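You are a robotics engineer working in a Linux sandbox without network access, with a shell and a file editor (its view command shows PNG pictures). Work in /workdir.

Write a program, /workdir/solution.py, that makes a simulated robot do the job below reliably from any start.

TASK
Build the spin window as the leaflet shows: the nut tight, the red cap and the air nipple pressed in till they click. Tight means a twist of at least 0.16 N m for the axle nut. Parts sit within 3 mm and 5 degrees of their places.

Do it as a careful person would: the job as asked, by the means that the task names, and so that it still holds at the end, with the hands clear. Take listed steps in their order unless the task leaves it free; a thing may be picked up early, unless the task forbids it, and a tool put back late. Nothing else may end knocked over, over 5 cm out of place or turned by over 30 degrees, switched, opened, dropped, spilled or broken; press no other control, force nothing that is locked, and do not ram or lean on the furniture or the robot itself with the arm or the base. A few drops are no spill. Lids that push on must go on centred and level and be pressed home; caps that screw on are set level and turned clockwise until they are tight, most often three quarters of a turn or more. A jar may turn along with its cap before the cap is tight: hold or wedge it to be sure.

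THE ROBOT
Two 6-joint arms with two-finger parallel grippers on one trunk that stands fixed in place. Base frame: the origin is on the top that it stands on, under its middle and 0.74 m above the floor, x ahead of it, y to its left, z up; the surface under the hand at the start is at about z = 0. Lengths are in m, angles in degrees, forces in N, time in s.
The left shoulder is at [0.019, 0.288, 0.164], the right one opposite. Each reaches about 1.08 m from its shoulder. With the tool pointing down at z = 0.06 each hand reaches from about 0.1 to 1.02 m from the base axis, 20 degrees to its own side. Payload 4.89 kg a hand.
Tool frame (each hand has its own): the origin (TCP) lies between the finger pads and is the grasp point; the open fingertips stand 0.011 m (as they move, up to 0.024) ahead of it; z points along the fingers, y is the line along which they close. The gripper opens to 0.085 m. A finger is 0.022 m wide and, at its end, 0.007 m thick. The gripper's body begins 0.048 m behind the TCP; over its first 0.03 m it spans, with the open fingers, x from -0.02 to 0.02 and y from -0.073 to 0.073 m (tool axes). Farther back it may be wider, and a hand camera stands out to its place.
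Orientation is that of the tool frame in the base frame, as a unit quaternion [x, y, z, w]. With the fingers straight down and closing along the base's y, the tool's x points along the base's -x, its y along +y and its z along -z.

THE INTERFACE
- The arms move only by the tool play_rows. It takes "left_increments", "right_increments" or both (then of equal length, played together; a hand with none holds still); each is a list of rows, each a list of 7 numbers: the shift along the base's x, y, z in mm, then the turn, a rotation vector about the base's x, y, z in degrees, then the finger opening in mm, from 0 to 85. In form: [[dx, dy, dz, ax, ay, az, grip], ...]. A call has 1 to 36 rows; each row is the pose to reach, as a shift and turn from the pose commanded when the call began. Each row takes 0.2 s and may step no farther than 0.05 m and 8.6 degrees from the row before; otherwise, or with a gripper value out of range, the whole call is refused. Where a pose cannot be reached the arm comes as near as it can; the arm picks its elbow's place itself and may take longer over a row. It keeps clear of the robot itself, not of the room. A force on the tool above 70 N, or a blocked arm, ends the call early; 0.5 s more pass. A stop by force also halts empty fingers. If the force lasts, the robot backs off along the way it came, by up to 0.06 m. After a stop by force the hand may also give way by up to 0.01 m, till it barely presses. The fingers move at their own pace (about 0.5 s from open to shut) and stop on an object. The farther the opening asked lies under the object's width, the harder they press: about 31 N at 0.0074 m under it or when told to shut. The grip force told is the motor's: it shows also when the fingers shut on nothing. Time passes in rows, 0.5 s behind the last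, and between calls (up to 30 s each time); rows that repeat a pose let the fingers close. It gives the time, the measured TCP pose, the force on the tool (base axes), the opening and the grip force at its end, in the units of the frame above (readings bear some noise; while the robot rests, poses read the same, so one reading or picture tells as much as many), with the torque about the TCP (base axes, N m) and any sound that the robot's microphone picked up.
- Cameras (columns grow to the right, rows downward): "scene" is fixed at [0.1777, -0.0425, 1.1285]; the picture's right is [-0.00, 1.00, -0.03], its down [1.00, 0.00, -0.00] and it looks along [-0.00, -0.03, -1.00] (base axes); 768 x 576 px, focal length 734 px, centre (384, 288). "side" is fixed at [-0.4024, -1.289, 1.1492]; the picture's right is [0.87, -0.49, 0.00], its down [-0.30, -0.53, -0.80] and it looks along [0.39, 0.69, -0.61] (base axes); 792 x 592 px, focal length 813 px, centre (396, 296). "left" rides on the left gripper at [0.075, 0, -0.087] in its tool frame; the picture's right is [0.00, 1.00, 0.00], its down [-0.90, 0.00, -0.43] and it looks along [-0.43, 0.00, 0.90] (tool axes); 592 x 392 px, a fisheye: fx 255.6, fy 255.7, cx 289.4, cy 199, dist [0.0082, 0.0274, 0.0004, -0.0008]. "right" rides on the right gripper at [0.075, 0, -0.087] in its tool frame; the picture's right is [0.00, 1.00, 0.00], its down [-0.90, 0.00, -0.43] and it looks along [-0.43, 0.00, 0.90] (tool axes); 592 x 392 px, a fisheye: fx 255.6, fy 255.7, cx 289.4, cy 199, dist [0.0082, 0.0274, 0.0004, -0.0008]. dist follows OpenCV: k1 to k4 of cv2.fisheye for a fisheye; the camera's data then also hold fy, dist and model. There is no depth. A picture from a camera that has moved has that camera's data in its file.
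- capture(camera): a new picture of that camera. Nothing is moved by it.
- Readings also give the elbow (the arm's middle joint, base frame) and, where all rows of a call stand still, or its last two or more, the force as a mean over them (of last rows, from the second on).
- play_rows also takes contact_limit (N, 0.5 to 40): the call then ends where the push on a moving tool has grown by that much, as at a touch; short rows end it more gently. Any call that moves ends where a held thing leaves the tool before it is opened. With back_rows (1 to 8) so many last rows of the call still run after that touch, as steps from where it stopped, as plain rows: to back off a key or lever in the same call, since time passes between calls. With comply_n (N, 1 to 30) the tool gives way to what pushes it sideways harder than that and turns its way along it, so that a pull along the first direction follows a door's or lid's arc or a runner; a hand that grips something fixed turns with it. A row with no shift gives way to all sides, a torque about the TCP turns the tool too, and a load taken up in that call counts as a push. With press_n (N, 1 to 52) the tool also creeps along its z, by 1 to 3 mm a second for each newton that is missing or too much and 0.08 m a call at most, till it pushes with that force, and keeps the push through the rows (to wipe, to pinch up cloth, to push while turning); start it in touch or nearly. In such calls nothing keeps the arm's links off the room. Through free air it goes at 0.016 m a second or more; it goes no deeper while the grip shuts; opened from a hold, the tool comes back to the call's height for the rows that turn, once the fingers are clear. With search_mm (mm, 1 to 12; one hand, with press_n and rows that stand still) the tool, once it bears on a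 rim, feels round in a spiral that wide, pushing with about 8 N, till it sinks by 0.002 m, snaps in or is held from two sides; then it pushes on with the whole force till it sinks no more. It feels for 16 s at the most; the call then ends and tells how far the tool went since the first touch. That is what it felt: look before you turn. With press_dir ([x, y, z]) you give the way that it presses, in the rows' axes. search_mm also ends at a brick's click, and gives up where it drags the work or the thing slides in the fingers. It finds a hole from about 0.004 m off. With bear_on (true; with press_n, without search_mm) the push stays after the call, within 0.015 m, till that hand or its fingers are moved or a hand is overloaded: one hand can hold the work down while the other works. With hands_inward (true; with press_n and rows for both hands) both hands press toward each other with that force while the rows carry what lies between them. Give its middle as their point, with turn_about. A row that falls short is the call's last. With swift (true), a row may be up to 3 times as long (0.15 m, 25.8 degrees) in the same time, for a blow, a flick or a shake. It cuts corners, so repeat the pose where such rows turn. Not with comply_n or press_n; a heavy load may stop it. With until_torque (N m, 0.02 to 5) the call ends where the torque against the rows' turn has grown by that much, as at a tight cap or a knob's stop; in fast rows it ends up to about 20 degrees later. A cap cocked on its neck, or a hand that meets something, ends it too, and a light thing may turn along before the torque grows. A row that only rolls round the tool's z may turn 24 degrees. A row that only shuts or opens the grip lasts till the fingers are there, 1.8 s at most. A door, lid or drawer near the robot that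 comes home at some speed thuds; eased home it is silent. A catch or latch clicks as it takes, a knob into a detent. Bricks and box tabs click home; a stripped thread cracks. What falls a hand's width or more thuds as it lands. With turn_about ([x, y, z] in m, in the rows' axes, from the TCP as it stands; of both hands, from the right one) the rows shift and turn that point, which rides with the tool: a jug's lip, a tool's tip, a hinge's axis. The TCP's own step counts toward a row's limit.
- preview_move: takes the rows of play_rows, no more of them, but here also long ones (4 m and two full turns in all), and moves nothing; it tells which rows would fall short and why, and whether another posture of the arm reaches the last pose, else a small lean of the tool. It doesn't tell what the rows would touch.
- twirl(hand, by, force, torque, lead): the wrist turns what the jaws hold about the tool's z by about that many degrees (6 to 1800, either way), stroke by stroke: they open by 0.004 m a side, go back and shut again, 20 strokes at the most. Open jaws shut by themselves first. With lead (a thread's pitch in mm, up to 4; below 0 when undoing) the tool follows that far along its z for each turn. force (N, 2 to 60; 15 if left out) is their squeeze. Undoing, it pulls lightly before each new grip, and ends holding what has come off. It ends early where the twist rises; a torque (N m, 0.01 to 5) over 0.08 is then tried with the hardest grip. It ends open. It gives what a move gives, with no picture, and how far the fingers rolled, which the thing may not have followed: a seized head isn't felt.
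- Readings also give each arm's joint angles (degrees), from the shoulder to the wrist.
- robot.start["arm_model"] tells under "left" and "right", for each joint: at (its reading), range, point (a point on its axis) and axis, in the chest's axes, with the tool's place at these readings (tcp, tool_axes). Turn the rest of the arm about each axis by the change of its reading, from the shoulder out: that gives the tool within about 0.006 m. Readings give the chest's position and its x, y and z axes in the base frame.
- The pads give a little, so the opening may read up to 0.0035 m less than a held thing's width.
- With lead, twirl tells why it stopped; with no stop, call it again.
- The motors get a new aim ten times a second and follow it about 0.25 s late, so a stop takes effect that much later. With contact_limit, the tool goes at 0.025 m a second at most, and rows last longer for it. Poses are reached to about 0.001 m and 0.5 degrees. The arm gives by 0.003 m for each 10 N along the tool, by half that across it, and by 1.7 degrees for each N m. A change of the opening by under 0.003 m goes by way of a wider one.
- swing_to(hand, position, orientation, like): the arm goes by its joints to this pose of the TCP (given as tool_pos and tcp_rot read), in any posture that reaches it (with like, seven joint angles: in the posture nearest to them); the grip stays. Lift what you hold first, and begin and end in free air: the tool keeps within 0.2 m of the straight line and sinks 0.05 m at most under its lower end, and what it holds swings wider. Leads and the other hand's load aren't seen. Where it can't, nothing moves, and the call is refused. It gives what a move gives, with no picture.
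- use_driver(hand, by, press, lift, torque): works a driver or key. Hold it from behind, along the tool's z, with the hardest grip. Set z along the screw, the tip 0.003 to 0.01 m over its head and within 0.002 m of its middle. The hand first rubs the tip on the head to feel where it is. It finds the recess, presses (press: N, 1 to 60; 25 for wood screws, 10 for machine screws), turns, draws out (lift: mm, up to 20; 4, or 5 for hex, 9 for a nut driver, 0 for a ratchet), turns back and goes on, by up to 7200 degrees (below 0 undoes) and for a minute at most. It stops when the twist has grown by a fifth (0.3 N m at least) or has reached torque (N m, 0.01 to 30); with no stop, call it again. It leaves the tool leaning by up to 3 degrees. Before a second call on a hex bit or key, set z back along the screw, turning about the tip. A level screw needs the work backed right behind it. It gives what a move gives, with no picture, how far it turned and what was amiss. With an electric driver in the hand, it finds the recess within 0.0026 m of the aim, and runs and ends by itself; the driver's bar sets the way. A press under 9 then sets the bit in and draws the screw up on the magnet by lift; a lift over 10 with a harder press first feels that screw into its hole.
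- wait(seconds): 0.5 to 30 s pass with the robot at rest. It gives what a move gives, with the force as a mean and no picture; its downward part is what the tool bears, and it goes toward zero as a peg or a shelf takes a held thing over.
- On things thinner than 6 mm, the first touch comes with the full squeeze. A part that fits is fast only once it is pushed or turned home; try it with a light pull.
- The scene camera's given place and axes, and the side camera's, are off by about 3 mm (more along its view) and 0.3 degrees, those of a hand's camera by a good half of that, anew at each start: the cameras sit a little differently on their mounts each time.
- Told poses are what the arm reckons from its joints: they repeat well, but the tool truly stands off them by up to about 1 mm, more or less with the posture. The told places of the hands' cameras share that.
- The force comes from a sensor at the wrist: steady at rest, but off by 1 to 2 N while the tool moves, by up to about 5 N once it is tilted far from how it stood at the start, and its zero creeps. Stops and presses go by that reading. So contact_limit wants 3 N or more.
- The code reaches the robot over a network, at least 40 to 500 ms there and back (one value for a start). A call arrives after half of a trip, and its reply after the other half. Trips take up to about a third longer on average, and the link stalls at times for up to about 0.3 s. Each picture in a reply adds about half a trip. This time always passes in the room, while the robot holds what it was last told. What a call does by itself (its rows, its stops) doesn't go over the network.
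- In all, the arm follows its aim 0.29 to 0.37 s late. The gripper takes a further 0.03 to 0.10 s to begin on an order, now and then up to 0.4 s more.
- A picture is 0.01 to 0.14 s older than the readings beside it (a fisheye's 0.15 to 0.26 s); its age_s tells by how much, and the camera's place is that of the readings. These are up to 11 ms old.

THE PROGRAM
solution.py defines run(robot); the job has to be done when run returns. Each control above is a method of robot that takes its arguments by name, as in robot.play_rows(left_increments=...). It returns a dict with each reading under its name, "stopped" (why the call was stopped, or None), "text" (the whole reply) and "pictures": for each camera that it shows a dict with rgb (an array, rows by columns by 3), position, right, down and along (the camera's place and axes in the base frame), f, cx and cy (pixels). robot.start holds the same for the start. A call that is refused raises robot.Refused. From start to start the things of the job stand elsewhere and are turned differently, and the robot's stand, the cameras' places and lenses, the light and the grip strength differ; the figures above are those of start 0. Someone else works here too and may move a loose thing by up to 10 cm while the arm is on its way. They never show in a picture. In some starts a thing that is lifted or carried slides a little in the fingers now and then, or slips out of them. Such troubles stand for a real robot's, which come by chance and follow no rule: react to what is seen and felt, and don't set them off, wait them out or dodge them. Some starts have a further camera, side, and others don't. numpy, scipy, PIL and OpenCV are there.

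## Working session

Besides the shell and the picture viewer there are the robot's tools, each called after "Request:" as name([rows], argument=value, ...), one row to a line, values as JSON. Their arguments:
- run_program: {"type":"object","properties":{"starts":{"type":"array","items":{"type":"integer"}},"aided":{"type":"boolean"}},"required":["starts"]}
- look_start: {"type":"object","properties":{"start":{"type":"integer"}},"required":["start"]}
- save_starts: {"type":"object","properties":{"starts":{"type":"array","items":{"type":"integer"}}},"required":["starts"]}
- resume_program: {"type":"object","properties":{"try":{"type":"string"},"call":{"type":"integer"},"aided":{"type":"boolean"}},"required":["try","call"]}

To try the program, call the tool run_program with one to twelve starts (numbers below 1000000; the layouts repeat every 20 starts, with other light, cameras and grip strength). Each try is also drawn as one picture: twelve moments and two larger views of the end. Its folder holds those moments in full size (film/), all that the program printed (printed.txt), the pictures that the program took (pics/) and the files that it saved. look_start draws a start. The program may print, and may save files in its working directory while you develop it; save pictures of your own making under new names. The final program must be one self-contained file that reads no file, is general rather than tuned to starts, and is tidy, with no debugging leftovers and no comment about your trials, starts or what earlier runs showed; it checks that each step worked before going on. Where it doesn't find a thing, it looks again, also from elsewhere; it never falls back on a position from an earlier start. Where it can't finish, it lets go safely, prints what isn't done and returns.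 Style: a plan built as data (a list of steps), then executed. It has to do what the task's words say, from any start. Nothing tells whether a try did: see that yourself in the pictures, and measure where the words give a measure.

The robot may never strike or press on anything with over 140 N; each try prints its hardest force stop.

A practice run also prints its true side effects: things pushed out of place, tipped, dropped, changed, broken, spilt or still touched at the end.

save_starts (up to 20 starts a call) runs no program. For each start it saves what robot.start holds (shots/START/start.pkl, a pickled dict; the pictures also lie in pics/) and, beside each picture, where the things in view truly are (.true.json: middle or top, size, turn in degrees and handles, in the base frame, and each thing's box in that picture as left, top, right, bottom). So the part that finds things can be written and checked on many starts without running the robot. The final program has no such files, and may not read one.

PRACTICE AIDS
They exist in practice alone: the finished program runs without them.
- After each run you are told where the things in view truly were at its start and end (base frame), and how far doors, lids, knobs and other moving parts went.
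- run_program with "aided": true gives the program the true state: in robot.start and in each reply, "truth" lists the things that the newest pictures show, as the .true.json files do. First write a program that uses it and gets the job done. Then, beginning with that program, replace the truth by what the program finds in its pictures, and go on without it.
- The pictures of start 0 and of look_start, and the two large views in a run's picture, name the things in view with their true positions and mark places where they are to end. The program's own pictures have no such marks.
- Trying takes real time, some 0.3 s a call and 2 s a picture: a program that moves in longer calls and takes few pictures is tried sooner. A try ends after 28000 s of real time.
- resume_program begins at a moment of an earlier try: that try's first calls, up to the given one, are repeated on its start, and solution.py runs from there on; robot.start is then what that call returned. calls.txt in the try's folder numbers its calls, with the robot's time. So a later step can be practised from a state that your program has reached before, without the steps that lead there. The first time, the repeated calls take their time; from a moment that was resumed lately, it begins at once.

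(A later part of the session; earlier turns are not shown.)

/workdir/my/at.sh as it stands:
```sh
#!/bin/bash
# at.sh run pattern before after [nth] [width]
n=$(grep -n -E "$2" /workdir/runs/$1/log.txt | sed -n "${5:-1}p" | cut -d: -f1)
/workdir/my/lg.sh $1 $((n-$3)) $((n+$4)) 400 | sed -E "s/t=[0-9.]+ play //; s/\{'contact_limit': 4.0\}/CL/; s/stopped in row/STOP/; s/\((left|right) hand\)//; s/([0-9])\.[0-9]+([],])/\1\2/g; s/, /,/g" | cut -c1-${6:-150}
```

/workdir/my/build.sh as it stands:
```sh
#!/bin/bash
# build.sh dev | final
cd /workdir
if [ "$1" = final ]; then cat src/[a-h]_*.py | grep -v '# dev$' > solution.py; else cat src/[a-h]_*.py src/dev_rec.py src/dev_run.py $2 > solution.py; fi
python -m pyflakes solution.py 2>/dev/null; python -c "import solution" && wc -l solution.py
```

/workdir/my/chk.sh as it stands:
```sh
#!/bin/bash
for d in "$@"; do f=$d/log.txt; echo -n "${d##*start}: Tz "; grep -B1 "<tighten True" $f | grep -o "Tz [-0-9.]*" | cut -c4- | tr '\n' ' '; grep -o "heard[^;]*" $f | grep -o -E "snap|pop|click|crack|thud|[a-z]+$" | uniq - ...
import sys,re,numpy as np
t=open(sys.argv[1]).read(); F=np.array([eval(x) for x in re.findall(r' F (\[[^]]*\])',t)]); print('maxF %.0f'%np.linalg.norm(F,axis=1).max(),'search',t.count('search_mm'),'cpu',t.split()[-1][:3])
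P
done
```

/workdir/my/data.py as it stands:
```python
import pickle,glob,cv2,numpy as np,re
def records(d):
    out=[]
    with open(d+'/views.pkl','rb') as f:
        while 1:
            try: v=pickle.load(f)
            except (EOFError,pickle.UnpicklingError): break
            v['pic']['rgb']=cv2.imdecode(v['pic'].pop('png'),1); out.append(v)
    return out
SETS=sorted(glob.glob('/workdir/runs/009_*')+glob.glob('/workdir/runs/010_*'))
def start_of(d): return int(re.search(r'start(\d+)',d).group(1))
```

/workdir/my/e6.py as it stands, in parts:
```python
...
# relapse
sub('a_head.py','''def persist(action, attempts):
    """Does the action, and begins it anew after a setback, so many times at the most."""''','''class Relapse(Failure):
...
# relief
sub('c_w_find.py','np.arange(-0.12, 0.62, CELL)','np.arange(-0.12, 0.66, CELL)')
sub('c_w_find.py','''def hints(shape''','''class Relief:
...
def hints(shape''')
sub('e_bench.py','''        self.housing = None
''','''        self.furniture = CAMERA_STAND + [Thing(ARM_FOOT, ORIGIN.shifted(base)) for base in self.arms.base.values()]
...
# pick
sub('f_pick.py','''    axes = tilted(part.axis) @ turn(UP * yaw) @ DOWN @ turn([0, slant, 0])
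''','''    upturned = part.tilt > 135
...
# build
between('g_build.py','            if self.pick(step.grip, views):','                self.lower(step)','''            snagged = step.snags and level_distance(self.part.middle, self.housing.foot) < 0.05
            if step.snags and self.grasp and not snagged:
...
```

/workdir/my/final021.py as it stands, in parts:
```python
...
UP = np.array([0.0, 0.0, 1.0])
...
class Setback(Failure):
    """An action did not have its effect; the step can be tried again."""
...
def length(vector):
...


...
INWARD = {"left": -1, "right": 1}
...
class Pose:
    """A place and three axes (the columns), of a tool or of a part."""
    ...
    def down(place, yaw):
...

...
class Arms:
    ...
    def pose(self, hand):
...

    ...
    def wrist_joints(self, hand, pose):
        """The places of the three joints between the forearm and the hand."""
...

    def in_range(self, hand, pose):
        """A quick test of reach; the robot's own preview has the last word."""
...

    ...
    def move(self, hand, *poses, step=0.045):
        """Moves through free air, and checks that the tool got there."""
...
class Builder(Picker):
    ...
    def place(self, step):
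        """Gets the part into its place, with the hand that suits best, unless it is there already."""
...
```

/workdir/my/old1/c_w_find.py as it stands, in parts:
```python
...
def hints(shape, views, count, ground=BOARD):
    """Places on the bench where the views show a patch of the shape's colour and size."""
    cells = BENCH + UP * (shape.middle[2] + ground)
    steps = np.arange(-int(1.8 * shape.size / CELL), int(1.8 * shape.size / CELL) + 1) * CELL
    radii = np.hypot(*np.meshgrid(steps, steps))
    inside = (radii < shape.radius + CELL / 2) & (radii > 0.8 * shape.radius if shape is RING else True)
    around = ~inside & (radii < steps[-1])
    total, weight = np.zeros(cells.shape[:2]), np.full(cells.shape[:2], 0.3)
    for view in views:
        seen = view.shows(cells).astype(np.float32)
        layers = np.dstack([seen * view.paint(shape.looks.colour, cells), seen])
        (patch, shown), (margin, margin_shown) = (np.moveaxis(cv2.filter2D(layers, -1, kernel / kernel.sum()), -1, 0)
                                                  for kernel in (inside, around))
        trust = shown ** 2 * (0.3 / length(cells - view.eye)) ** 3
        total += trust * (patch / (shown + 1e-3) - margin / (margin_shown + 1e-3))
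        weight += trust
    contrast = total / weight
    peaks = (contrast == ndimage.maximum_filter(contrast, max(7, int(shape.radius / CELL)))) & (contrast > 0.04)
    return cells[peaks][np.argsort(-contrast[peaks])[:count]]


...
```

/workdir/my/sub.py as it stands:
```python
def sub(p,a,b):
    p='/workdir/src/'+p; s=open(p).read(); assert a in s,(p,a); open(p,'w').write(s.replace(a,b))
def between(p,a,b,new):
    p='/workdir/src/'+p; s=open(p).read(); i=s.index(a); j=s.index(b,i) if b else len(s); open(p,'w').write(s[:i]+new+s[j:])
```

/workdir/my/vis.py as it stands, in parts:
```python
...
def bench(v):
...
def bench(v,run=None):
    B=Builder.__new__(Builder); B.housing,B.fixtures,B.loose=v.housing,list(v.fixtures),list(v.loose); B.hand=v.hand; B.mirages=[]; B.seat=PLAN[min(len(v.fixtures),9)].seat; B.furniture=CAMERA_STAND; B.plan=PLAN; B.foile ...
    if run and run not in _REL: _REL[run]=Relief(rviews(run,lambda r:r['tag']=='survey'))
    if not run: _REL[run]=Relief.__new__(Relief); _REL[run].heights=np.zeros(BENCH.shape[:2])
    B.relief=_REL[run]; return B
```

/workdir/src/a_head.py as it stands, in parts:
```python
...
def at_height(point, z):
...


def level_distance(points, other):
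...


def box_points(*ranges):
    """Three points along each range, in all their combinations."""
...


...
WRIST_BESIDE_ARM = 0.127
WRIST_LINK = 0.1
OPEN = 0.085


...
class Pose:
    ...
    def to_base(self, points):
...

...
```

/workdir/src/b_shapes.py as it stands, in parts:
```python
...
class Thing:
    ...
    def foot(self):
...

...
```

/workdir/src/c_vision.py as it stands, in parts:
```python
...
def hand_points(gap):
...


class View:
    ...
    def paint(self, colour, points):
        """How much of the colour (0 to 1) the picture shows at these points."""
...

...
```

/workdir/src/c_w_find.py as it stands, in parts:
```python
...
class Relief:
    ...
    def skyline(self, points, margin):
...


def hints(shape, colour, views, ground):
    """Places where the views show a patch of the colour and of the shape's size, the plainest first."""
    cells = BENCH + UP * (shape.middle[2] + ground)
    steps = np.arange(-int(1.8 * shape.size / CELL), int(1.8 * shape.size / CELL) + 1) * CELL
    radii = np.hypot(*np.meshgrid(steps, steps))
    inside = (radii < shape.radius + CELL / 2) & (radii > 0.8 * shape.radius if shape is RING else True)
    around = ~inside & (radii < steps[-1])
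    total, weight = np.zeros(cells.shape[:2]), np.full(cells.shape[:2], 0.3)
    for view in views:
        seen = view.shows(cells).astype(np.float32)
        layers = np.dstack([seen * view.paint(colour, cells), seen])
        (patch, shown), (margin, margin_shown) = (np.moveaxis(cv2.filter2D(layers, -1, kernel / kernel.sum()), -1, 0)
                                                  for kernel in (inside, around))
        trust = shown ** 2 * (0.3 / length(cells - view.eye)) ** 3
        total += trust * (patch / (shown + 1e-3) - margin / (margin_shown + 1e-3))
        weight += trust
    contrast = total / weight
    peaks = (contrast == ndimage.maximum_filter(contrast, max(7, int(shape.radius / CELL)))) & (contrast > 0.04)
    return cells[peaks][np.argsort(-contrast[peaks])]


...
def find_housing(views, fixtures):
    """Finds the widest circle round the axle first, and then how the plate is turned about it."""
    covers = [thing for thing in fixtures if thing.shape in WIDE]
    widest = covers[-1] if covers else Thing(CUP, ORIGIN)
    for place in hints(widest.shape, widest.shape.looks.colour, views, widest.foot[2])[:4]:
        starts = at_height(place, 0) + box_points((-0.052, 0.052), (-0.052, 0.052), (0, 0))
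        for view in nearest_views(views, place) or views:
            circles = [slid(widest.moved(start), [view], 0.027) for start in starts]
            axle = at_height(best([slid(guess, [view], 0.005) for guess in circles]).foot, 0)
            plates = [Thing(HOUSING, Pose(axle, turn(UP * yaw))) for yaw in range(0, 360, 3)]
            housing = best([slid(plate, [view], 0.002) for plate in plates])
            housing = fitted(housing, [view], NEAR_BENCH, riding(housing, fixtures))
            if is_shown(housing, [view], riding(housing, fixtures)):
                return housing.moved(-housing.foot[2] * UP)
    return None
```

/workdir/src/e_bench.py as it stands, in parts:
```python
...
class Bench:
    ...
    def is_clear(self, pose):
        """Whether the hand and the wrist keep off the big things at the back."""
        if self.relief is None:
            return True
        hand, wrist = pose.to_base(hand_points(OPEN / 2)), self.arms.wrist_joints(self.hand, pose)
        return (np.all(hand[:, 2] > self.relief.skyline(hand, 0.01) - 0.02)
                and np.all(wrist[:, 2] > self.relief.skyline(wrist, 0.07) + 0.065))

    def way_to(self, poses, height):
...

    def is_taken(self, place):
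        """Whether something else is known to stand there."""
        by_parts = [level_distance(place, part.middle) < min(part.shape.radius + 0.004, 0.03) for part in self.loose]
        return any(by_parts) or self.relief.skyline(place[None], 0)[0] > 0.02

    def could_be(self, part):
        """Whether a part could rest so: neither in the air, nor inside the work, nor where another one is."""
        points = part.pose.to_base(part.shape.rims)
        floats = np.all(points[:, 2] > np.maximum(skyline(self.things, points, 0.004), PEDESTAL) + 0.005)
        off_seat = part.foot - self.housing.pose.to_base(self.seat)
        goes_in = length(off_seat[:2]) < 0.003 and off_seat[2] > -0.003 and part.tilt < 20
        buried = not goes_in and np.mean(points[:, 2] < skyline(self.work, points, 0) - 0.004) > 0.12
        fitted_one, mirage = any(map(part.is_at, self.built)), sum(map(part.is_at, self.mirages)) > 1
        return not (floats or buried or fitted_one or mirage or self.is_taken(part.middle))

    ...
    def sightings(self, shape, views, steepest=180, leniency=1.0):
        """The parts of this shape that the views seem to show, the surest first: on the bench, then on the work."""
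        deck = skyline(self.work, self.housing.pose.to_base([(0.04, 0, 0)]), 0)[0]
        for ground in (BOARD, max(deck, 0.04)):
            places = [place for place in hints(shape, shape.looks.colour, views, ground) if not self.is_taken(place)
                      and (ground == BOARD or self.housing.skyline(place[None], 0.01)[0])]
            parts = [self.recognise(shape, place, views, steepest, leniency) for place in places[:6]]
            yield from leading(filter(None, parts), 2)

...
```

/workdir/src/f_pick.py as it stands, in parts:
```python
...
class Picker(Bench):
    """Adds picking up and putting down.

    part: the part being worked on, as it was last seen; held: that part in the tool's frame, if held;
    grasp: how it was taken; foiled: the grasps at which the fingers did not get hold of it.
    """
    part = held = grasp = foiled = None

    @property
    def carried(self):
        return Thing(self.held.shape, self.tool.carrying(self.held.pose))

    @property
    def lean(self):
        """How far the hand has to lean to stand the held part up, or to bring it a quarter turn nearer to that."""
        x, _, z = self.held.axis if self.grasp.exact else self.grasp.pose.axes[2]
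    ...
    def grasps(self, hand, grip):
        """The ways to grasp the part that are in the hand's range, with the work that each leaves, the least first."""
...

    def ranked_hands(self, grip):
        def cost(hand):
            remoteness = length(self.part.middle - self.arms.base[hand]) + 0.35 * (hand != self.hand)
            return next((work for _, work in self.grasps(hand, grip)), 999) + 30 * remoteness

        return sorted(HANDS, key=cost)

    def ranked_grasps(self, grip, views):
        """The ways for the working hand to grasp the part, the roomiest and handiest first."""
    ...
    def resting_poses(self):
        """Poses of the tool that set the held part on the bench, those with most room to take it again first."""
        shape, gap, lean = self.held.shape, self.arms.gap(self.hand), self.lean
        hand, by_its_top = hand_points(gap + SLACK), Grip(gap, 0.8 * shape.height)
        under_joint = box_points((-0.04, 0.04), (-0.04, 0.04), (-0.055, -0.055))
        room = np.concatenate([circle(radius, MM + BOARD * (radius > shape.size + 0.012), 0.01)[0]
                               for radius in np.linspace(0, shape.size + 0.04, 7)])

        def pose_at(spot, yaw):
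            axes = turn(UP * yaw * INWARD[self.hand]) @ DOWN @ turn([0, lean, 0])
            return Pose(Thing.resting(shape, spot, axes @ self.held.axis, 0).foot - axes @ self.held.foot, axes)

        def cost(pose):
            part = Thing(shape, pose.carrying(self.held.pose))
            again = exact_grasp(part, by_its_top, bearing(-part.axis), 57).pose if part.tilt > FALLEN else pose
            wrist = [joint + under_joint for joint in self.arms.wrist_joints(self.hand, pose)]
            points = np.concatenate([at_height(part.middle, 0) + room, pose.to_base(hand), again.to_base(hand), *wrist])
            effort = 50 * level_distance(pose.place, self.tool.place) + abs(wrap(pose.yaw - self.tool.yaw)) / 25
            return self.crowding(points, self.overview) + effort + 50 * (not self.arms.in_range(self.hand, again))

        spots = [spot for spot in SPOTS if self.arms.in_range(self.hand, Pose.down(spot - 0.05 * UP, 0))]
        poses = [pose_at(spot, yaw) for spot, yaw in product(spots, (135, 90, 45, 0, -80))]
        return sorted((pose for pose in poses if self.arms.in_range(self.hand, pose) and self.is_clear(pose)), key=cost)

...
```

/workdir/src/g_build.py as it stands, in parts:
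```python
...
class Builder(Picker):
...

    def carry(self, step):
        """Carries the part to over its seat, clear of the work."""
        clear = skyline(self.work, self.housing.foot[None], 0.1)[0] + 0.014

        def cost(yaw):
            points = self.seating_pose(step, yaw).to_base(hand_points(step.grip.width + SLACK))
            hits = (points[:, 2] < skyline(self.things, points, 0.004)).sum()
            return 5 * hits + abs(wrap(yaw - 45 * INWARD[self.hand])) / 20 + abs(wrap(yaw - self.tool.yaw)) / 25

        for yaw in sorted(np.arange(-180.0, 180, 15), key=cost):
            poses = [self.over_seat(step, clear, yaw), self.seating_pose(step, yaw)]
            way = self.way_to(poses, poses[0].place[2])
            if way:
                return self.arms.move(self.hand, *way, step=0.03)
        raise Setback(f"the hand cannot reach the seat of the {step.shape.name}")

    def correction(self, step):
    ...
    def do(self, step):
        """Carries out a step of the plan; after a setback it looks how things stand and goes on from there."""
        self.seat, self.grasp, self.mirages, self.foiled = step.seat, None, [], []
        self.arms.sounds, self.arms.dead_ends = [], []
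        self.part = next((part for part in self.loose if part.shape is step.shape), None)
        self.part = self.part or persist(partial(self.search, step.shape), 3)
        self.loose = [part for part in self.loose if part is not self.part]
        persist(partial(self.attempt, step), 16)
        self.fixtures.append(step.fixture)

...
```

View /workdir/my/o.png

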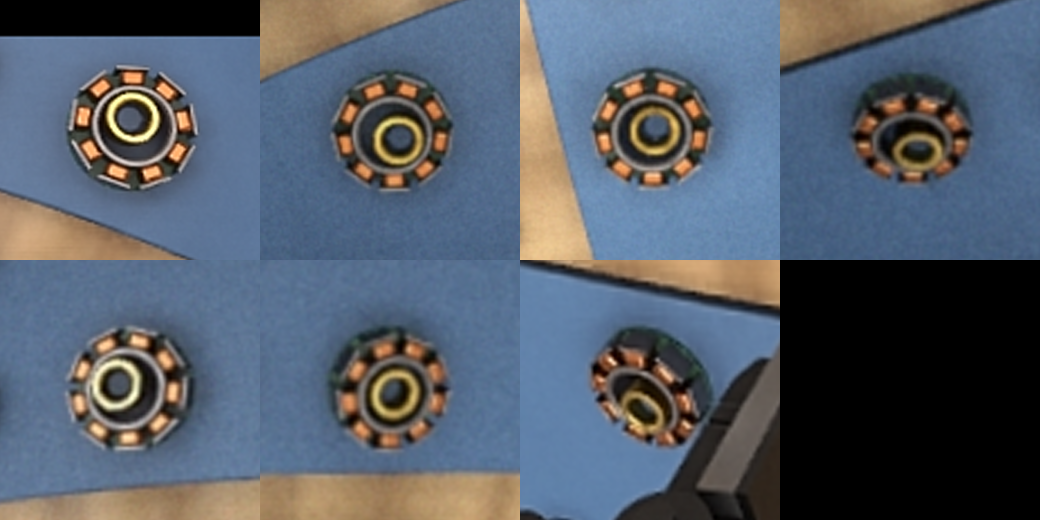

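```bash
cd /workdir; rm -rf my/old7; cp -r src my/old7; python - <<'E'
import sys; sys.path.insert(0,'/workdir/my')
from sub import *
sub('e_bench.py','''        """Whether the hand and the wrist keep off the big things at the back."""
        if self.relief is None:
            return True
        hand, wrist = pose.to_base(hand_points(OPEN / 2)), self.arms.wrist_joints(self.hand, pose)
        return (np.all(hand[:, 2] > self.relief.skyline(hand, 0.01) - 0.02)
                and np.all(wrist[:, 2] > self.relief.skyline(wrist, 0.07) + 0.065))
''','''        """Whether the hand keeps off the big things at the back, and the wrist off all that is on the bench."""
        if self.relief is None:
            return True
        hand, wrist = pose.to_base(hand_points(OPEN / 2)), self.arms.wrist_joints(self.hand, pose)
        return (np.all(hand[:, 2] > self.relief.skyline(hand, 0.01) - 0.02)
                and np.all(wrist[:, 2] - WRIST_BULK > skyline([self.relief, *self.work, *self.loose], wrist, 0.07)))
''')
sub('a_head.py','''WRIST_LINK = 0.1
''','''WRIST_LINK = 0.1
WRIST_BULK = np.array([0.065, 0.065, 0.1])
''')
sub('e_bench.py','''    def is_taken(self, place):
        """Whether something else is known to stand there."""
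        by_parts = [level_distance(place, part.middle) < min(part.shape.radius + 0.004, 0.03) for part in self.loose]
        return any(by_parts) or self.relief.skyline(place[None], 0)[0] > 0.02
''','''    def is_taken(self, place, shape):
        """Whether something else is known to stand there that would not fit inside the shape."""
        others = [part for part in self.loose if part.shape.radius > shape.radius / 2]
        return (any(level_distance(place, part.middle) < min(part.shape.radius + 0.004, 0.03) for part in others)
                or skyline([self.relief, *self.furniture], place[None], 0)[0] > 0.02)
''')
sub('e_bench.py','self.is_taken(part.middle))','self.is_taken(part.middle, part.shape))')
sub('e_bench.py','''            places = [place for place in hints(shape, shape.looks.colour, views, ground) if not self.is_taken(place)
''','''            places = [place for place in hints(shape, views, ground) if not self.is_taken(place, shape)
''')
sub('c_w_find.py','''def hints(shape, colour, views, ground):
    """Places where the views show a patch of the colour and of the shape's size, the plainest first."""''','''def hints(shape, views, ground):
    """Places where the views show a patch of the shape's colour and size, the plainest first."""''')
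sub('c_w_find.py','view.paint(colour, cells), seen])','view.paint(shape.looks.colour, cells), seen])')
sub('c_w_find.py','hints(widest.shape, widest.shape.looks.colour, views, widest.foot[2])','hints(widest.shape, views, widest.foot[2])')
sub('f_pick.py','''        under_joint = box_points((-0.04, 0.04), (-0.04, 0.04), (-0.055, -0.055))
''','')
sub('f_pick.py','''            wrist = [joint + under_joint for joint in self.arms.wrist_joints(self.hand, pose)]
            points = np.concatenate([at_height(part.middle, 0) + room, pose.to_base(hand), again.to_base(hand), *wrist])
''','''            points = np.concatenate([at_height(part.middle, 0) + room, pose.to_base(hand), again.to_base(hand)])
''')
E
grep -n "hints(" -r my/*.py src | grep -v "^src" | head; sed -n 1660,1800p runs/026_start201/log.txt | grep -v -E "TRUE|capture|SEEN" | cut -c1-170 | head -90
```

```text
my/e6.py:32:sub('c_w_find.py','''def hints(shape''','''class Relief:
my/e6.py:49:def hints(shape''')
my/final021.py:651:def hints(shape, colour, views, ground):
my/final021.py:747:    for place in hints(widest.shape, widest.shape.looks.colour, views, widest.foot[2])[:4]:
my/final021.py:1142:            places = [place for place in hints(shape, shape.looks.colour, views, ground) if not self.is_taken(place)
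my/t19.py:9:    t0=time.time(); H=hints(sh,sh.looks.colour,V,BOARD if T.bottom<0.03 else 0.055); d=level_distance(H,T.middle)
my/t36.py:7:    hs=hints(CUP,'white',vs,0)
my/t37.py:9:        hs=hints(CUP,'white',g,0)[:8]
my/t38.py:9:        for i,place in enumerate(hints(widest.shape, widest.shape.looks.colour, views, widest.foot[2])[:2]):
  #929 preview every row is in reach 
  #930 t=1817.1 play l 12x[-303.2, -252.9, -129.9, -0.1, 0.1, -80.2, 85.0]  -> [115.8, 167.0, 140.7] F [0.7, 1.7, 1.1] Tz 0.05 g 85.3 0.0
  #931 t=1818.4 wait l   -> [116.1, 167.1, 140.7] F [0.5, 1.0, 1.0] Tz 0.04 g 85.3 0.2
  #933 preview every row is in reach 
  #934 t=1822.7 play l 13x[34.8, 9.3, -0.7, -0.0, -0.3, 89.8, 85.0]  -> [151.3, 175.6, 139.7] F [0.8, -0.1, 1.0] Tz 0.04 g 85.3 0.0
  #935 t=1824.0 wait l   -> [151.3, 175.6, 139.7] F [1.0, 0.5, 1.1] Tz 0.04 g 85.3 0.1
  #937 preview every row is in reach 
  #938 t=1828.1 play l 12x[-6.9, -1.5, 0.3, 0.0, -0.3, 80.4, 85.0]  -> [144.4, 174.0, 139.7] F [0.8, 0.6, 2.1] Tz 0.04 g 85.3 0.0
  #939 t=1829.5 wait l   -> [144.4, 174.0, 139.6] F [0.6, 1.1, 2.0] Tz 0.04 g 85.3 0.0
   >update_part 
   <update_part air nipple foot [127.2  246.66   7.54] tilt 93.8 m 0.29
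   >pick  
  #941 preview every row is in reach 
  #942 t=1835.8 play l 2x[0.0, 0.0, 0.0, 0.0, 0.0, 0.0, 30.5]  -> [144.4, 174.0, 139.6] F [0.2, 0.4, 2.1] Tz 0.03 g 31.0 0.0
  #943 t=1839.7 play l 15x[-24.9, 61.1, -79.5, 3.6, 23.8, -73.4, 30.5]  -> [119.1, 235.9, 60.8] F [0.1, -0.6, 2.2] Tz 0.04 g 31.0 0.1
  #944 t=1841.0 wait l   -> [119.1, 235.8, 60.8] F [0.5, -0.6, 2.2] Tz 0.07 g 31.0 0.0
    >update_part 
    <update_part air nipple foot [127.13 246.9    6.94] tilt 88.3 m 0.28
    >take 
  #946 t=1846.7 play l 1x[3.0, -0.1, -6.4, 1.8, 5.5, 0.7, 30.5]  -> [123.0, 235.5, 53.9] F [-0.3, -0.3, 1.7] Tz 0.02 g 31.0 0.1
  #947 t=1849.2 play l 8x[-10.2, 8.1, -23.0, 0.2, 0.0, -0.2, 30.5] {'contact_limit': 4.0} -> [112.6, 243.8, 30.9] F [-0.6, -0.6, 1.9] Tz -0.02 g 31.0 0.1
  #948 t=1850.8 play l 2x[0.0, 0.0, 0.0, 0.0, 0.0, 0.0, 6.5]  -> [112.6, 243.8, 31.3] F [-0.8, -0.7, 2.1] Tz -0.01 g 14.4 30.3
  #949 t=1852.5 play l 4x[-0.0, 0.0, 25.0, -0.0, -0.0, 0.0, 6.5]  -> [112.4, 243.9, 56.2] F [-0.2, -0.9, 0.4] Tz -0.02 g 14.4 30.0
   <pick True 
  !place Setback('the air nipple has to be put down and taken anew')
PRINT Trying again, as the air nipple has to be put down and taken anew.
  >put_down
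  #950 preview every row is in reach 
  #951 t=1868.3 play l 29x[224.8, 0.3, 0.5, -8.6, 18.2, -126.7, 6.5]  -> [336.9, 243.8, 56.5] F [-0.6, -0.6, 2.1] Tz 0.08 g 14.0 29.9
  #952 t=1871.3 play l 11x[0.0, 0.0, -28.8, -0.0, 0.0, 0.0, 6.5] {'contact_limit': 4.0} -> [337.0, 244.2, 33.0] F [-0.3, -0.2, 2.2] Tz 0.05 g 14.0 30.5 stopped in row 11 
   >release
  #953 t=1872.6 play l 2x[0.0, 0.0, 0.0, 0.0, 0.0, 0.0, 22.0]  -> [337.0, 244.2, 32.9] F [-0.3, 0.0, 1.7] Tz 0.06 g 22.0 0.1
  #954 t=1874.5 play l 5x[-0.0, 0.0, 77.1, -0.0, 0.0, 0.0, 22.0]  -> [336.8, 244.1, 110.3] F [-0.7, -0.2, 1.0] Tz 0.05 g 22.0 0.1
  >place air nipple
  #955 t=1876.3 play l 2x[0.0, 0.0, 0.0, 0.0, 0.0, 0.0, 85.0]  -> [336.9, 244.1, 110.1] F [-0.1, -0.8, 0.9] Tz 0.09 g 85.3 0.0
   >look_round 
  #956 preview every row is in reach 
  #957 t=1879.4 play l 9x[-0.6, -13.8, 29.9, -18.8, 9.9, 34.7, 85.0]  -> [336.3, 230.2, 140.1] F [0.2, 0.5, 1.2] Tz 0.05 g 85.3 0.1
  #958 t=1880.9 wait l   -> [336.6, 230.3, 140.2] F [-0.3, 0.3, 1.2] Tz 0.03 g 85.3 0.0
  #960 preview every row is in reach 
  #961 t=1885.2 play l 13x[22.9, 16.2, -0.2, -0.0, -0.4, 90.1, 85.0]  -> [359.6, 246.4, 139.8] F [0.4, -0.2, 1.0] Tz 0.03 g 85.3 0.0
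  #962 t=1886.5 wait l   -> [359.5, 246.4, 139.8] F [0.2, 0.2, 1.4] Tz 0.04 g 85.3 0.1
  #964 preview every row is in reach 
  #965 t=1890.4 play l 11x[-12.8, 22.3, 0.2, -0.1, 0.1, 79.8, 85.0]  -> [346.7, 268.7, 140.0] F [-0.3, 0.2, 1.1] Tz 0.04 g 85.3 0.1
  #966 t=1891.7 wait l   -> [346.7, 268.6, 140.0] F [0.0, -0.2, 0.8] Tz 0.05 g 85.3 0.0
   >update_part 
   <update_part air nipple foot [354.22 263.89  11.24] tilt 97.0 m 0.33
   >pick  
  #968 preview every row is in reach 
  #969 t=1897.5 play l 2x[0.0, 0.0, 0.0, 0.0, 0.0, 0.0, 30.5]  -> [346.7, 268.6, 140.0] F [0.1, 0.3, 1.3] Tz 0.05 g 30.2 0.2
  #970 t=1900.7 play l 11x[-31.9, -39.4, -80.7, 27.6, -18.8, -27.6, 30.5]  -> [314.7, 229.6, 59.3] F [-0.2, -1.2, 2.5] Tz 0.15 g 30.2 0.0
  #971 t=1902.0 wait l   -> [314.8, 229.5, 59.4] F [-0.7, -1.3, 2.6] Tz 0.12 g 30.2 0.0
    >update_part 
    <update_part air nipple foot [324.17 236.99   7.94] tilt 90.6 m 0.37
    >pick  
  #973 preview every row is in reach 
  #974 t=1915.3 play l 36x[47.5, 43.5, -1.8, 0.1, 0.0, -178.3, 30.5]  -> [362.0, 272.9, 57.5] F [0.7, 1.2, 2.7] Tz 0.04 g 30.2 0.1
  #975 t=1916.6 wait l   -> [361.9, 272.8, 57.4] F [0.4, 1.5, 2.7] Tz 0.08 g 30.2 0.0
     >update_part 
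     <update_part air nipple foot [324.49 237.48   7.27] tilt 90.3 m 0.43
     >take 
  #977 t=1922.1 play l 1x[-2.7, -2.7, -7.0, 0.3, -0.1, -0.2, 30.5]  -> [359.1, 269.9, 50.8] F [0.2, 1.1, 2.0] Tz 0.07 g 30.2 0.1
  #978 t=1924.6 play l 8x[-10.5, -9.8, -23.2, 0.2, -0.2, 0.4, 30.5] {'contact_limit': 4.0} -> [349.0, 260.6, 27.3] F [0.7, 1.0, 3.4] Tz 0.03 g 30.2 0.0
  #979 t=1926.8 play l 2x[0.0, 0.0, 0.0, 0.0, 0.0, 0.0, 6.5]  -> [349.4, 260.7, 28.8] F [0.1, 1.7, 8.7] Tz 0.04 g 14.4 30.3
  #980 t=1928.5 play l 4x[-0.0, 0.0, 25.0, 0.0, -0.0, -0.0, 6.5]  -> [348.9, 260.3, 52.4] F [0.4, 0.2, 1.2] Tz -0.03 g 10.1 16.0
     !take Setback('the air nipple is not in the fingers')
    !pick Setback('the air nipple is not in the fingers')
   !pick Setback('the air nipple is not in the fingers')
  !place Setback('the air nipple is not in the fingers')
PRINT Trying again, as the air nipple is not in the fingers.
  >put_down
  #981 preview every row is in reach 
  #982 t=1942.4 play l 36x[-5.3, 11.1, 107.6, 70.2, 130.8, 141.3, 6.5]  -> [343.4, 270.9, 159.9] F [1.2, 1.5, 2.7] Tz -0.12 g 10.1 16.3
  #983 t=1944.1 play l 4x[-0.0, 0.0, -101.0, -0.0, 0.6, 0.4, 6.5]  -> [343.8, 271.0, 58.5] F [1.7, 1.3, 4.0] Tz -0.15 g 10.1 16.1
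  #984 t=1946.8 play l 11x[0.0, 0.0, -28.6, 0.0, -0.0, -0.0, 6.5] {'contact_limit': 4.0} -> [343.7, 272.0, 38.4] F [2.6, 1.0, 4.4] Tz -0.21 g 10.1 15.9 stopped in row 10 
   >release
  #985 t=1948.4 play l 2x[0.0, 0.0, 0.0, 0.0, 0.0, 0.0, 18.1]  -> [343.6, 271.9, 38.4] F [2.2, 0.9, 3.3] Tz -0.23 g 18.0 0.0
  #986 t=1950.3 play l 5x[-0.0, -0.0, 71.6, 0.0, -0.0, 0.0, 18.1]  -> [343.4, 271.7, 110.0] F [1.9, 2.1, 3.7] Tz -0.19 g 18.0 0.2
  >place air nipple
  #987 t=1952.1 play l 2x[0.0, 0.0, 0.0, 0.0, 0.0, 0.0, 85.0]  -> [343.5, 271.7, 109.8] F [1.9, 1.6, 3.2] Tz -0.2 g 85.3 0.1
   >look_round 
  #988 preview every row is in reach 
  #989 t=1959.7 play l 32x[-6.8, -40.8, 30.2, -15.1, -85.3, -157.9, 85.0]  -> [336.8, 231.1, 140.4] F [0.6, 0.6, 0.7] Tz 0.04 g 85.3 0.1
  #990 t=1961.0 wait l   -> [336.8, 231.1, 140.4] F [0.6, 0.3, 1.0] Tz 0.03 g 85.3 0.0
  #992 preview every row is in reach 
  #993 t=1965.4 play l 13x[23.0, 16.0, -0.4, 0.4, -0.0, 90.1, 85.0]  -> [359.7, 247.0, 139.3] F [-0.1, -0.1, 1.8] Tz 0.04 g 85.3 0.0
  #994 t=1966.7 wait l   -> [359.7, 246.9, 139.3] F [-0.2, 0.3, 1.4] Tz 0.03 g 85.3 0.0
  #996 preview every row is in reach 
  #997 t=1970.8 play l 12x[-12.7, 22.5, 0.7, 0.1, -0.2, 80.0, 85.0]  -> [347.5, 268.8, 140.8] F [-0.1, 0.6, 1.3] Tz 0.02 g 85.3 0.0
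  #998 t=1972.1 wait l   -> [347.5, 268.8, 140.8] F [-0.1, 0.3, 1.4] Tz 0.03 g 85.3 0.0
```

```bash
cd /workdir; python - <<'E'
import sys; sys.path.insert(0,'/workdir/my')
from sub import *
sub('f_pick.py','''    grasp: how it was taken; foiled: the grasps at which the fingers did not get hold of it.
    """
    part = held = grasp = foiled = None
''','''    grasp: how it was taken; foiled: the grasps at which the fingers did not get hold of it;
    balked: the hands that found no way to its seat.
    """
    part = held = grasp = foiled = balked = None
''')
sub('f_pick.py','''    def ranked_hands(self, grip):
        def cost(hand):
            remoteness = length(self.part.middle - self.arms.base[hand]) + 0.35 * (hand != self.hand)
            return next((work for _, work in self.grasps(hand, grip)), 999) + 30 * remoteness
''','''    def ranked_hands(self, grip):
        """Both hands, first the one that gets better at the part and at its seat."""
        def cost(hand):
            remoteness = length(self.part.middle - self.arms.base[hand]) + 0.35 * (hand != self.hand)
            over_seat = Pose.down(self.housing.pose.to_base(self.seat) + 0.03 * UP, 45 * INWARD[hand])
            balks = self.balked.count(hand) + (not self.arms.in_range(hand, over_seat))
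            return next((work for _, work in self.grasps(hand, grip)), 999) + 30 * remoteness + 100 * balks
''')
sub('g_build.py','''    def carry(self, step):''','''    def balk(self, step):
        self.balked.append(self.hand)
        raise Setback(f"the {self.hand} hand cannot reach the seat of the {step.shape.name}")

    def carry(self, step):''')
sub('g_build.py','''                return self.arms.move(self.hand, *way, step=0.03)
        raise Setback(f"the hand cannot reach the seat of the {step.shape.name}")
''','''                return self.arms.move(self.hand, *way, step=0.03)
        return self.balk(step)
''')
sub('g_build.py','''            raise Setback(f"the hand cannot reach the seat of the {step.shape.name}")
''','''            self.balk(step)
''')
sub('g_build.py','''        self.seat, self.grasp, self.mirages, self.foiled = step.seat, None, [], []
''','''        self.seat, self.grasp, self.mirages, self.foiled, self.balked = step.seat, None, [], [], []
''')
E
sed -i 's/B.foiled=\[\]/B.foiled=[]; B.balked=[]/' my/vis.py; cat my/mkresume.py; cat my/surbench.py; grep -n "capture" runs/026_start201/log.txt | sed -n '/#99[0-9]/p'; grep -n "capture" runs/026_start214/log.txt | sed -n '/#1[01][0-9] /p';  grep -n "capture" runs/026_start215/log.txt | sed -n '/#3[6-9][0-9] /p'
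```

```text
# mkresume.py RUN n  -> /tmp/resume.py (dev shim that restores the state at capture n)
exec(open('/workdir/my/vis.py').read())
import base64,zlib
run,n=sys.argv[1],int(sys.argv[2])
R=[r for r in records('/workdir/runs/'+run) if r['hand'] in HANDS and r['n']<=n]
mounts={r['hand']:r['state']['mount'] for r in R}
rel=Relief(rviews(run,lambda r:r['tag']=='survey'))
st=dict(R[-1]['state'],mounts=mounts,hand=R[-1]['hand'],heights=rel.heights.astype(np.float32))
open('/tmp/resume.py','w').write(f'''
import base64,zlib
_ST=pickle.loads(zlib.decompress(base64.b64decode({base64.b64encode(zlib.compress(pickle.dumps(st)))!r})))
def _survey(self, shapes):
    SH={{s.name:s for s in (*PLAINEST_FIRST,HOUSING)}}; mk=lambda t:Thing(SH[t[0]],Pose(t[1],t[2]))
    for h in HANDS: self.mounts[h]=Pose(*_ST['mounts'][h])
    self.hand=_ST['hand']; self.housing=mk(_ST['housing']); self.fixtures=[mk(t) for t in _ST['fixtures']]; self.loose=[mk(t) for t in _ST['loose']]
    self.relief=Relief.__new__(Relief); self.relief.heights=_ST['heights']; self.robot.builder=self
    self.overview=self.sweep(self.hand)
Builder.survey=_survey
''')
exec(open('/workdir/my/vis.py').read())
from multiprocessing import Pool
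def job(run):
    V=rviews(run,lambda r:r['tag']=='survey'); v=rviews(run,lambda r:r['tag'].startswith('do') and r['n']<100)
    if not v: return run,'skip'
    M={r['hand']:r['state']['mount'] for r in records('/workdir/runs/'+run) if r['hand'] in HANDS}
    for x in V: x.mount=Pose(*M[x.hand])
    v=v[0]; B=bench(v,run); old=B.loose; B.loose=[]
    for shape in sorted([s.shape for s in PLAN],key=PLAINEST_FIRST.index): B.loose+=islice(B.sightings(shape,V,steepest=20),1)
    return run,len(B.loose),[o.shape.name for o in old if not any(map(o.is_at,B.loose))]
runs=[os.path.basename(d) for p in sys.argv[1:] for d in sorted(glob.glob(f'/workdir/runs/{p}*'))]
R=Pool(2).map(job,runs,1); print(len(R),[r for r in R if r[1]!=10 or r[2]])
1759:  #991 capture left
1764:  #995 capture left
1768:  #999 capture left
211:  #109 capture left
217:  #113 capture left
221:  #117 capture left
661:  #361 capture right
665:  #365 capture right
680:  #373 capture left
684:  #377 capture left
688:  #381 capture left
697:  #385 capture left
706:  #390 capture left
```

```bash
cd /workdir; python my/mkresume.py 026_start214 109; echo "PLAN[3:] = []" >> /tmp/resume.py; my/build.sh dev /tmp/resume.py; (cd my; nohup python surbench.py 026 > /tmp/sur.txt 2>&1 &)
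```

```text
1806 solution.py
```

Request:
resume_program(try="026_start214", call=108, aided=true)

```text
start 214: the program ran to its end; ended at 390 s after 179 calls; force stops 0; side effects: none; picture: runs/028_start214/film.png
truly, at the start (base frame, m): window housing middle [0.282, -0.003, 0.036], turned -82.0 degrees; motor stator middle [0.296, 0.271, 0.015], turned -169.0 degrees; ball bearing middle [0.222, 0.171, 0.018], turned -89.0 degrees; bearing spacer middle [0.292, 0.173, 0.02], turned -89.0 degrees; ball bearing middle [0.221, 0.234, 0.018], turned -89.0 degrees; rotor middle [0.249, 0.398, 0.027], turned -170.0 degrees; glass disc middle [0.355, -0.192, 0.022], turned -90.0 degrees; guard ring middle [0.278, -0.402, 0.02], turned 30.0 degrees; axle nut middle [0.454, -0.177, 0.016], turned -148.0 degrees; hub cap middle [0.153, 0.009, 0.009], turned 3.0 degrees; air nipple middle [0.396, 0.062, 0.021], turned 155.0 degrees; blue t-shirt middle [0.569, -0.393, 0.044], its own corners (two of the hem, then the upper outer ends) [[0.568, -0.27, 0.002], [0.576, -0.412, 0.001], [0.473, -0.292, 0.001], [0.626, -0.322, 0.001]], the middle of its top edge [0.535, -0.53, 0.005], 13% lying open; grey t-shirt middle [0.564, 0.402, 0.054], its own corners (two of the hem, then the upper outer ends) [[0.535, 0.314, 0.002], [0.553, 0.362, 0.001], [0.626, 0.299, 0.017], [0.607, 0.329, 0.005]], the middle of its top edge [0.569, 0.431, 0.098], 10% lying open; leaflet middle [0.599, 0.08, 0.133], turned -91.0 degrees; glass board middle [0.305, -0.27, 0.01], turned -90.0 degrees; motor board middle [0.291, 0.233, 0.011], turned -89.0 degrees
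truly, at the end (base frame, m): window housing middle [0.282, -0.003, 0.036], turned -82.0 degrees; motor stator middle [0.279, 0.017, 0.019], turned -158.0 degrees; ball bearing middle [0.279, 0.017, 0.032], turned -90.0 degrees; bearing spacer middle [0.279, 0.017, 0.042], turned -115.0 degrees; ball bearing middle [0.221, 0.234, 0.018], turned -89.0 degrees; rotor middle [0.249, 0.398, 0.027], turned -170.0 degrees; glass disc middle [0.355, -0.192, 0.022], turned -90.0 degrees; guard ring middle [0.278, -0.402, 0.02], turned 30.0 degrees; axle nut middle [0.454, -0.177, 0.016], turned -148.0 degrees; hub cap middle [0.153, 0.009, 0.009], turned 3.0 degrees; air nipple middle [0.396, 0.062, 0.021], turned 155.0 degrees; grey t-shirt middle [0.563, 0.402, 0.054], its own corners (two of the hem, then the upper outer ends) [[0.535, 0.314, 0.002], [0.553, 0.362, 0.001], [0.626, 0.299, 0.017], [0.607, 0.329, 0.005]], the middle of its top edge [0.568, 0.43, 0.098], 10% lying open; motor board middle [0.291, 0.233, 0.011], turned -89.0 degrees; leaflet middle [0.599, 0.08, 0.133], turned -91.0 degrees
The spin window is built.
```

```bash
cd /workdir; python my/mkresume.py 026_start215 373; echo "PLAN[5:] = []" >> /tmp/resume.py; my/build.sh dev /tmp/resume.py; cat /tmp/sur.txt
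```

```text
1806 solution.py
12 []
```

Request:
resume_program(try="026_start215", call=372, aided=true)

```text
start 215: the program ran to its end; ended at 906 s after 121 calls; force stops 0; side effects: none; picture: runs/029_start215/film.png
truly, at the start (base frame, m): window housing middle [0.276, -0.006, 0.036], turned -81.0 degrees; motor stator middle [0.365, 0.334, 0.015], turned -54.0 degrees; ball bearing middle [0.235, 0.175, 0.018], turned -90.0 degrees; bearing spacer middle [0.305, 0.175, 0.02], turned -90.0 degrees; ball bearing middle [0.235, 0.238, 0.018], turned -90.0 degrees; rotor middle [0.242, 0.329, 0.035], turned -177.0 degrees; glass disc middle [0.349, -0.201, 0.022], turned -90.0 degrees; guard ring middle [0.321, -0.421, 0.02], turned 25.0 degrees; axle nut middle [0.433, 0.029, 0.016], turned -36.0 degrees; hub cap middle [0.1, -0.054, 0.009], turned 49.0 degrees; air nipple middle [0.379, 0.131, 0.021], turned -13.0 degrees; grey t-shirt middle [0.564, 0.402, 0.054], its own corners (two of the hem, then the upper outer ends) [[0.535, 0.314, 0.002], [0.553, 0.362, 0.001], [0.626, 0.299, 0.017], [0.607, 0.329, 0.005]], the middle of its top edge [0.569, 0.431, 0.098], 10% lying open; leaflet middle [0.599, 0.041, 0.133], turned -90.0 degrees; blue t-shirt middle [0.569, -0.393, 0.044], its own corners (two of the hem, then the upper outer ends) [[0.568, -0.27, 0.002], [0.576, -0.412, 0.001], [0.473, -0.292, 0.001], [0.626, -0.322, 0.001]], the middle of its top edge [0.535, -0.53, 0.005], 13% lying open; motor board middle [0.305, 0.235, 0.011], turned -90.0 degrees; glass board middle [0.299, -0.279, 0.01], turned -90.0 degrees
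truly, at the end (base frame, m): window housing middle [0.276, -0.006, 0.036], turned -81.0 degrees; motor stator middle [0.273, 0.013, 0.019], turned -91.0 degrees; ball bearing middle [0.273, 0.013, 0.032], turned -120.0 degrees; bearing spacer middle [0.273, 0.013, 0.042], turned -108.0 degrees; ball bearing middle [0.273, 0.013, 0.052], turned -92.0 degrees; rotor middle [0.273, 0.014, 0.04], turned 119.0 degrees; glass disc middle [0.349, -0.201, 0.022], turned -90.0 degrees; guard ring middle [0.321, -0.421, 0.02], turned 25.0 degrees; axle nut middle [0.433, 0.029, 0.016], turned -36.0 degrees; hub cap middle [0.1, -0.054, 0.009], turned 49.0 degrees; air nipple middle [0.379, 0.131, 0.021], turned -13.0 degrees; grey t-shirt middle [0.564, 0.402, 0.054], its own corners (two of the hem, then the upper outer ends) [[0.535, 0.314, 0.002], [0.553, 0.362, 0.001], [0.626, 0.299, 0.017], [0.607, 0.329, 0.005]], the middle of its top edge [0.569, 0.431, 0.098], 10% lying open; motor board middle [0.305, 0.235, 0.011], turned -90.0 degrees
Trying again, as the rotor has to be put down and taken anew.
The spin window is built.
```

```bash
cd /workdir; my/chk.sh runs/029_*; my/at.sh 029_start215 ">put_down" 0 6; python my/mkresume.py 026_start201 991;  my/build.sh dev /tmp/resume.py
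```

```text
215: Tz 0 maxF 3 search 0 cpu 70.
 >put_down
 #72 l 30x[-83,-388,5,103,34,108,34] -> [154,-250,73] F [0,1,1] g 41.6 31.5
 #73 l 11x[0,0,-29,0,-0,-0,34] CL -> [154,-250,48] F [0,1,3] g 41.6 30.7 STOP 11 : touch
 >release
 #74 l 2x[0,0,0,0,0,0,49] -> [154,-249,48] F [0,1,2] g 49.9 0.1
 #75 l 5x[-0,0,61,-0,-0,-0,49] -> [154,-250,110] F [0,1,1] g 49.9 0.1
1805 solution.py
```

Request:
resume_program(try="026_start201", call=990, aided=true)

```text
start 201: the program ran to its end; ended at 2126 s after 97 calls; force stops 0; side effects: none; picture: runs/030_start201/film.png
truly, at the start (base frame, m): window housing middle [0.168, -0.132, 0.036], turned -174.0 degrees; motor stator middle [0.407, 0.099, 0.015], turned 178.0 degrees; ball bearing middle [0.235, 0.025, 0.018], turned -90.0 degrees; bearing spacer middle [0.305, 0.025, 0.02], turned -90.0 degrees; ball bearing middle [0.235, 0.088, 0.018], turned -90.0 degrees; rotor middle [0.281, 0.203, 0.032], turned 30.0 degrees; glass disc middle [0.371, -0.236, 0.011], turned -149.0 degrees; guard ring middle [0.363, -0.563, 0.019], turned -9.0 degrees; axle nut middle [0.404, -0.438, 0.024], turned 124.0 degrees; hub cap middle [0.151, -0.269, 0.009], turned 16.0 degrees; air nipple middle [0.178, 0.128, 0.021], turned 95.0 degrees; leaflet middle [0.574, -0.109, 0.133], turned -93.0 degrees; blue t-shirt middle [0.569, -0.543, 0.044], its own corners (two of the hem, then the upper outer ends) [[0.568, -0.42, 0.002], [0.576, -0.562, 0.001], [0.473, -0.441, 0.001], [0.626, -0.471, 0.001]], the middle of its top edge [0.535, -0.679, 0.005], 13% lying open; glass board middle [0.305, -0.42, 0.01], turned -90.0 degrees; grey t-shirt middle [0.564, 0.252, 0.054], its own corners (two of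 the hem, then the upper outer ends) [[0.535, 0.164, 0.002], [0.553, 0.212, 0.001], [0.625, 0.149, 0.017], [0.607, 0.18, 0.005]], the middle of its top edge [0.569, 0.282, 0.098], 10% lying open; end mill board middle [0.495, -0.495, 0.717], turned -90.0 degrees
truly, at the end (base frame, m): window housing middle [0.168, -0.133, 0.036], turned -174.0 degrees; motor stator middle [0.188, -0.131, 0.019], turned -151.0 degrees; ball bearing middle [0.187, -0.131, 0.032], turned 123.0 degrees; bearing spacer middle [0.187, -0.131, 0.042], turned 93.0 degrees; ball bearing middle [0.187, -0.131, 0.052], turned -116.0 degrees; rotor middle [0.187, -0.131, 0.04], turned 101.0 degrees; glass disc middle [0.187, -0.13, 0.066], turned -97.0 degrees; guard ring middle [0.188, -0.131, 0.054], turned 29.0 degrees; axle nut middle [0.188, -0.131, 0.072], turned -176.0 degrees; hub cap middle [0.188, -0.131, 0.086], turned 90.0 degrees; air nipple middle [0.094, -0.141, 0.041], turned 167.0 degrees; glass board middle [0.305, -0.42, 0.01], turned -90.0 degrees; blue t-shirt middle [0.569, -0.543, 0.044], its own corners (two of the hem, then the upper outer ends) [[0.568, -0.42, 0.002], [0.576, -0.562, 0.001], [0.473, -0.441, 0.001], [0.626, -0.471, 0.001]], the middle of its top edge [0.535, -0.679, 0.005], 13% lying open; leaflet middle [0.574, -0.109, 0.133], turned -93.0 degrees; end mill board middle [0.495, -0.495, 0.717], turned -90.0 degrees
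The spin window is built.
```

```bash
cd /workdir; my/build.sh dev; cd my; python smoke.py | tail -1; python smoke2.py; cd ..; my/build.sh final; awk 'length>120' solution.py | wc -l; grep -n -i -E "dev|truth|pickle|open\(|trial|debug" solution.py; cp solution.py my/final031.py
```

```text
1795 solution.py
ok rows 2080 cpu 55
ok 2
1708 solution.py
0
```

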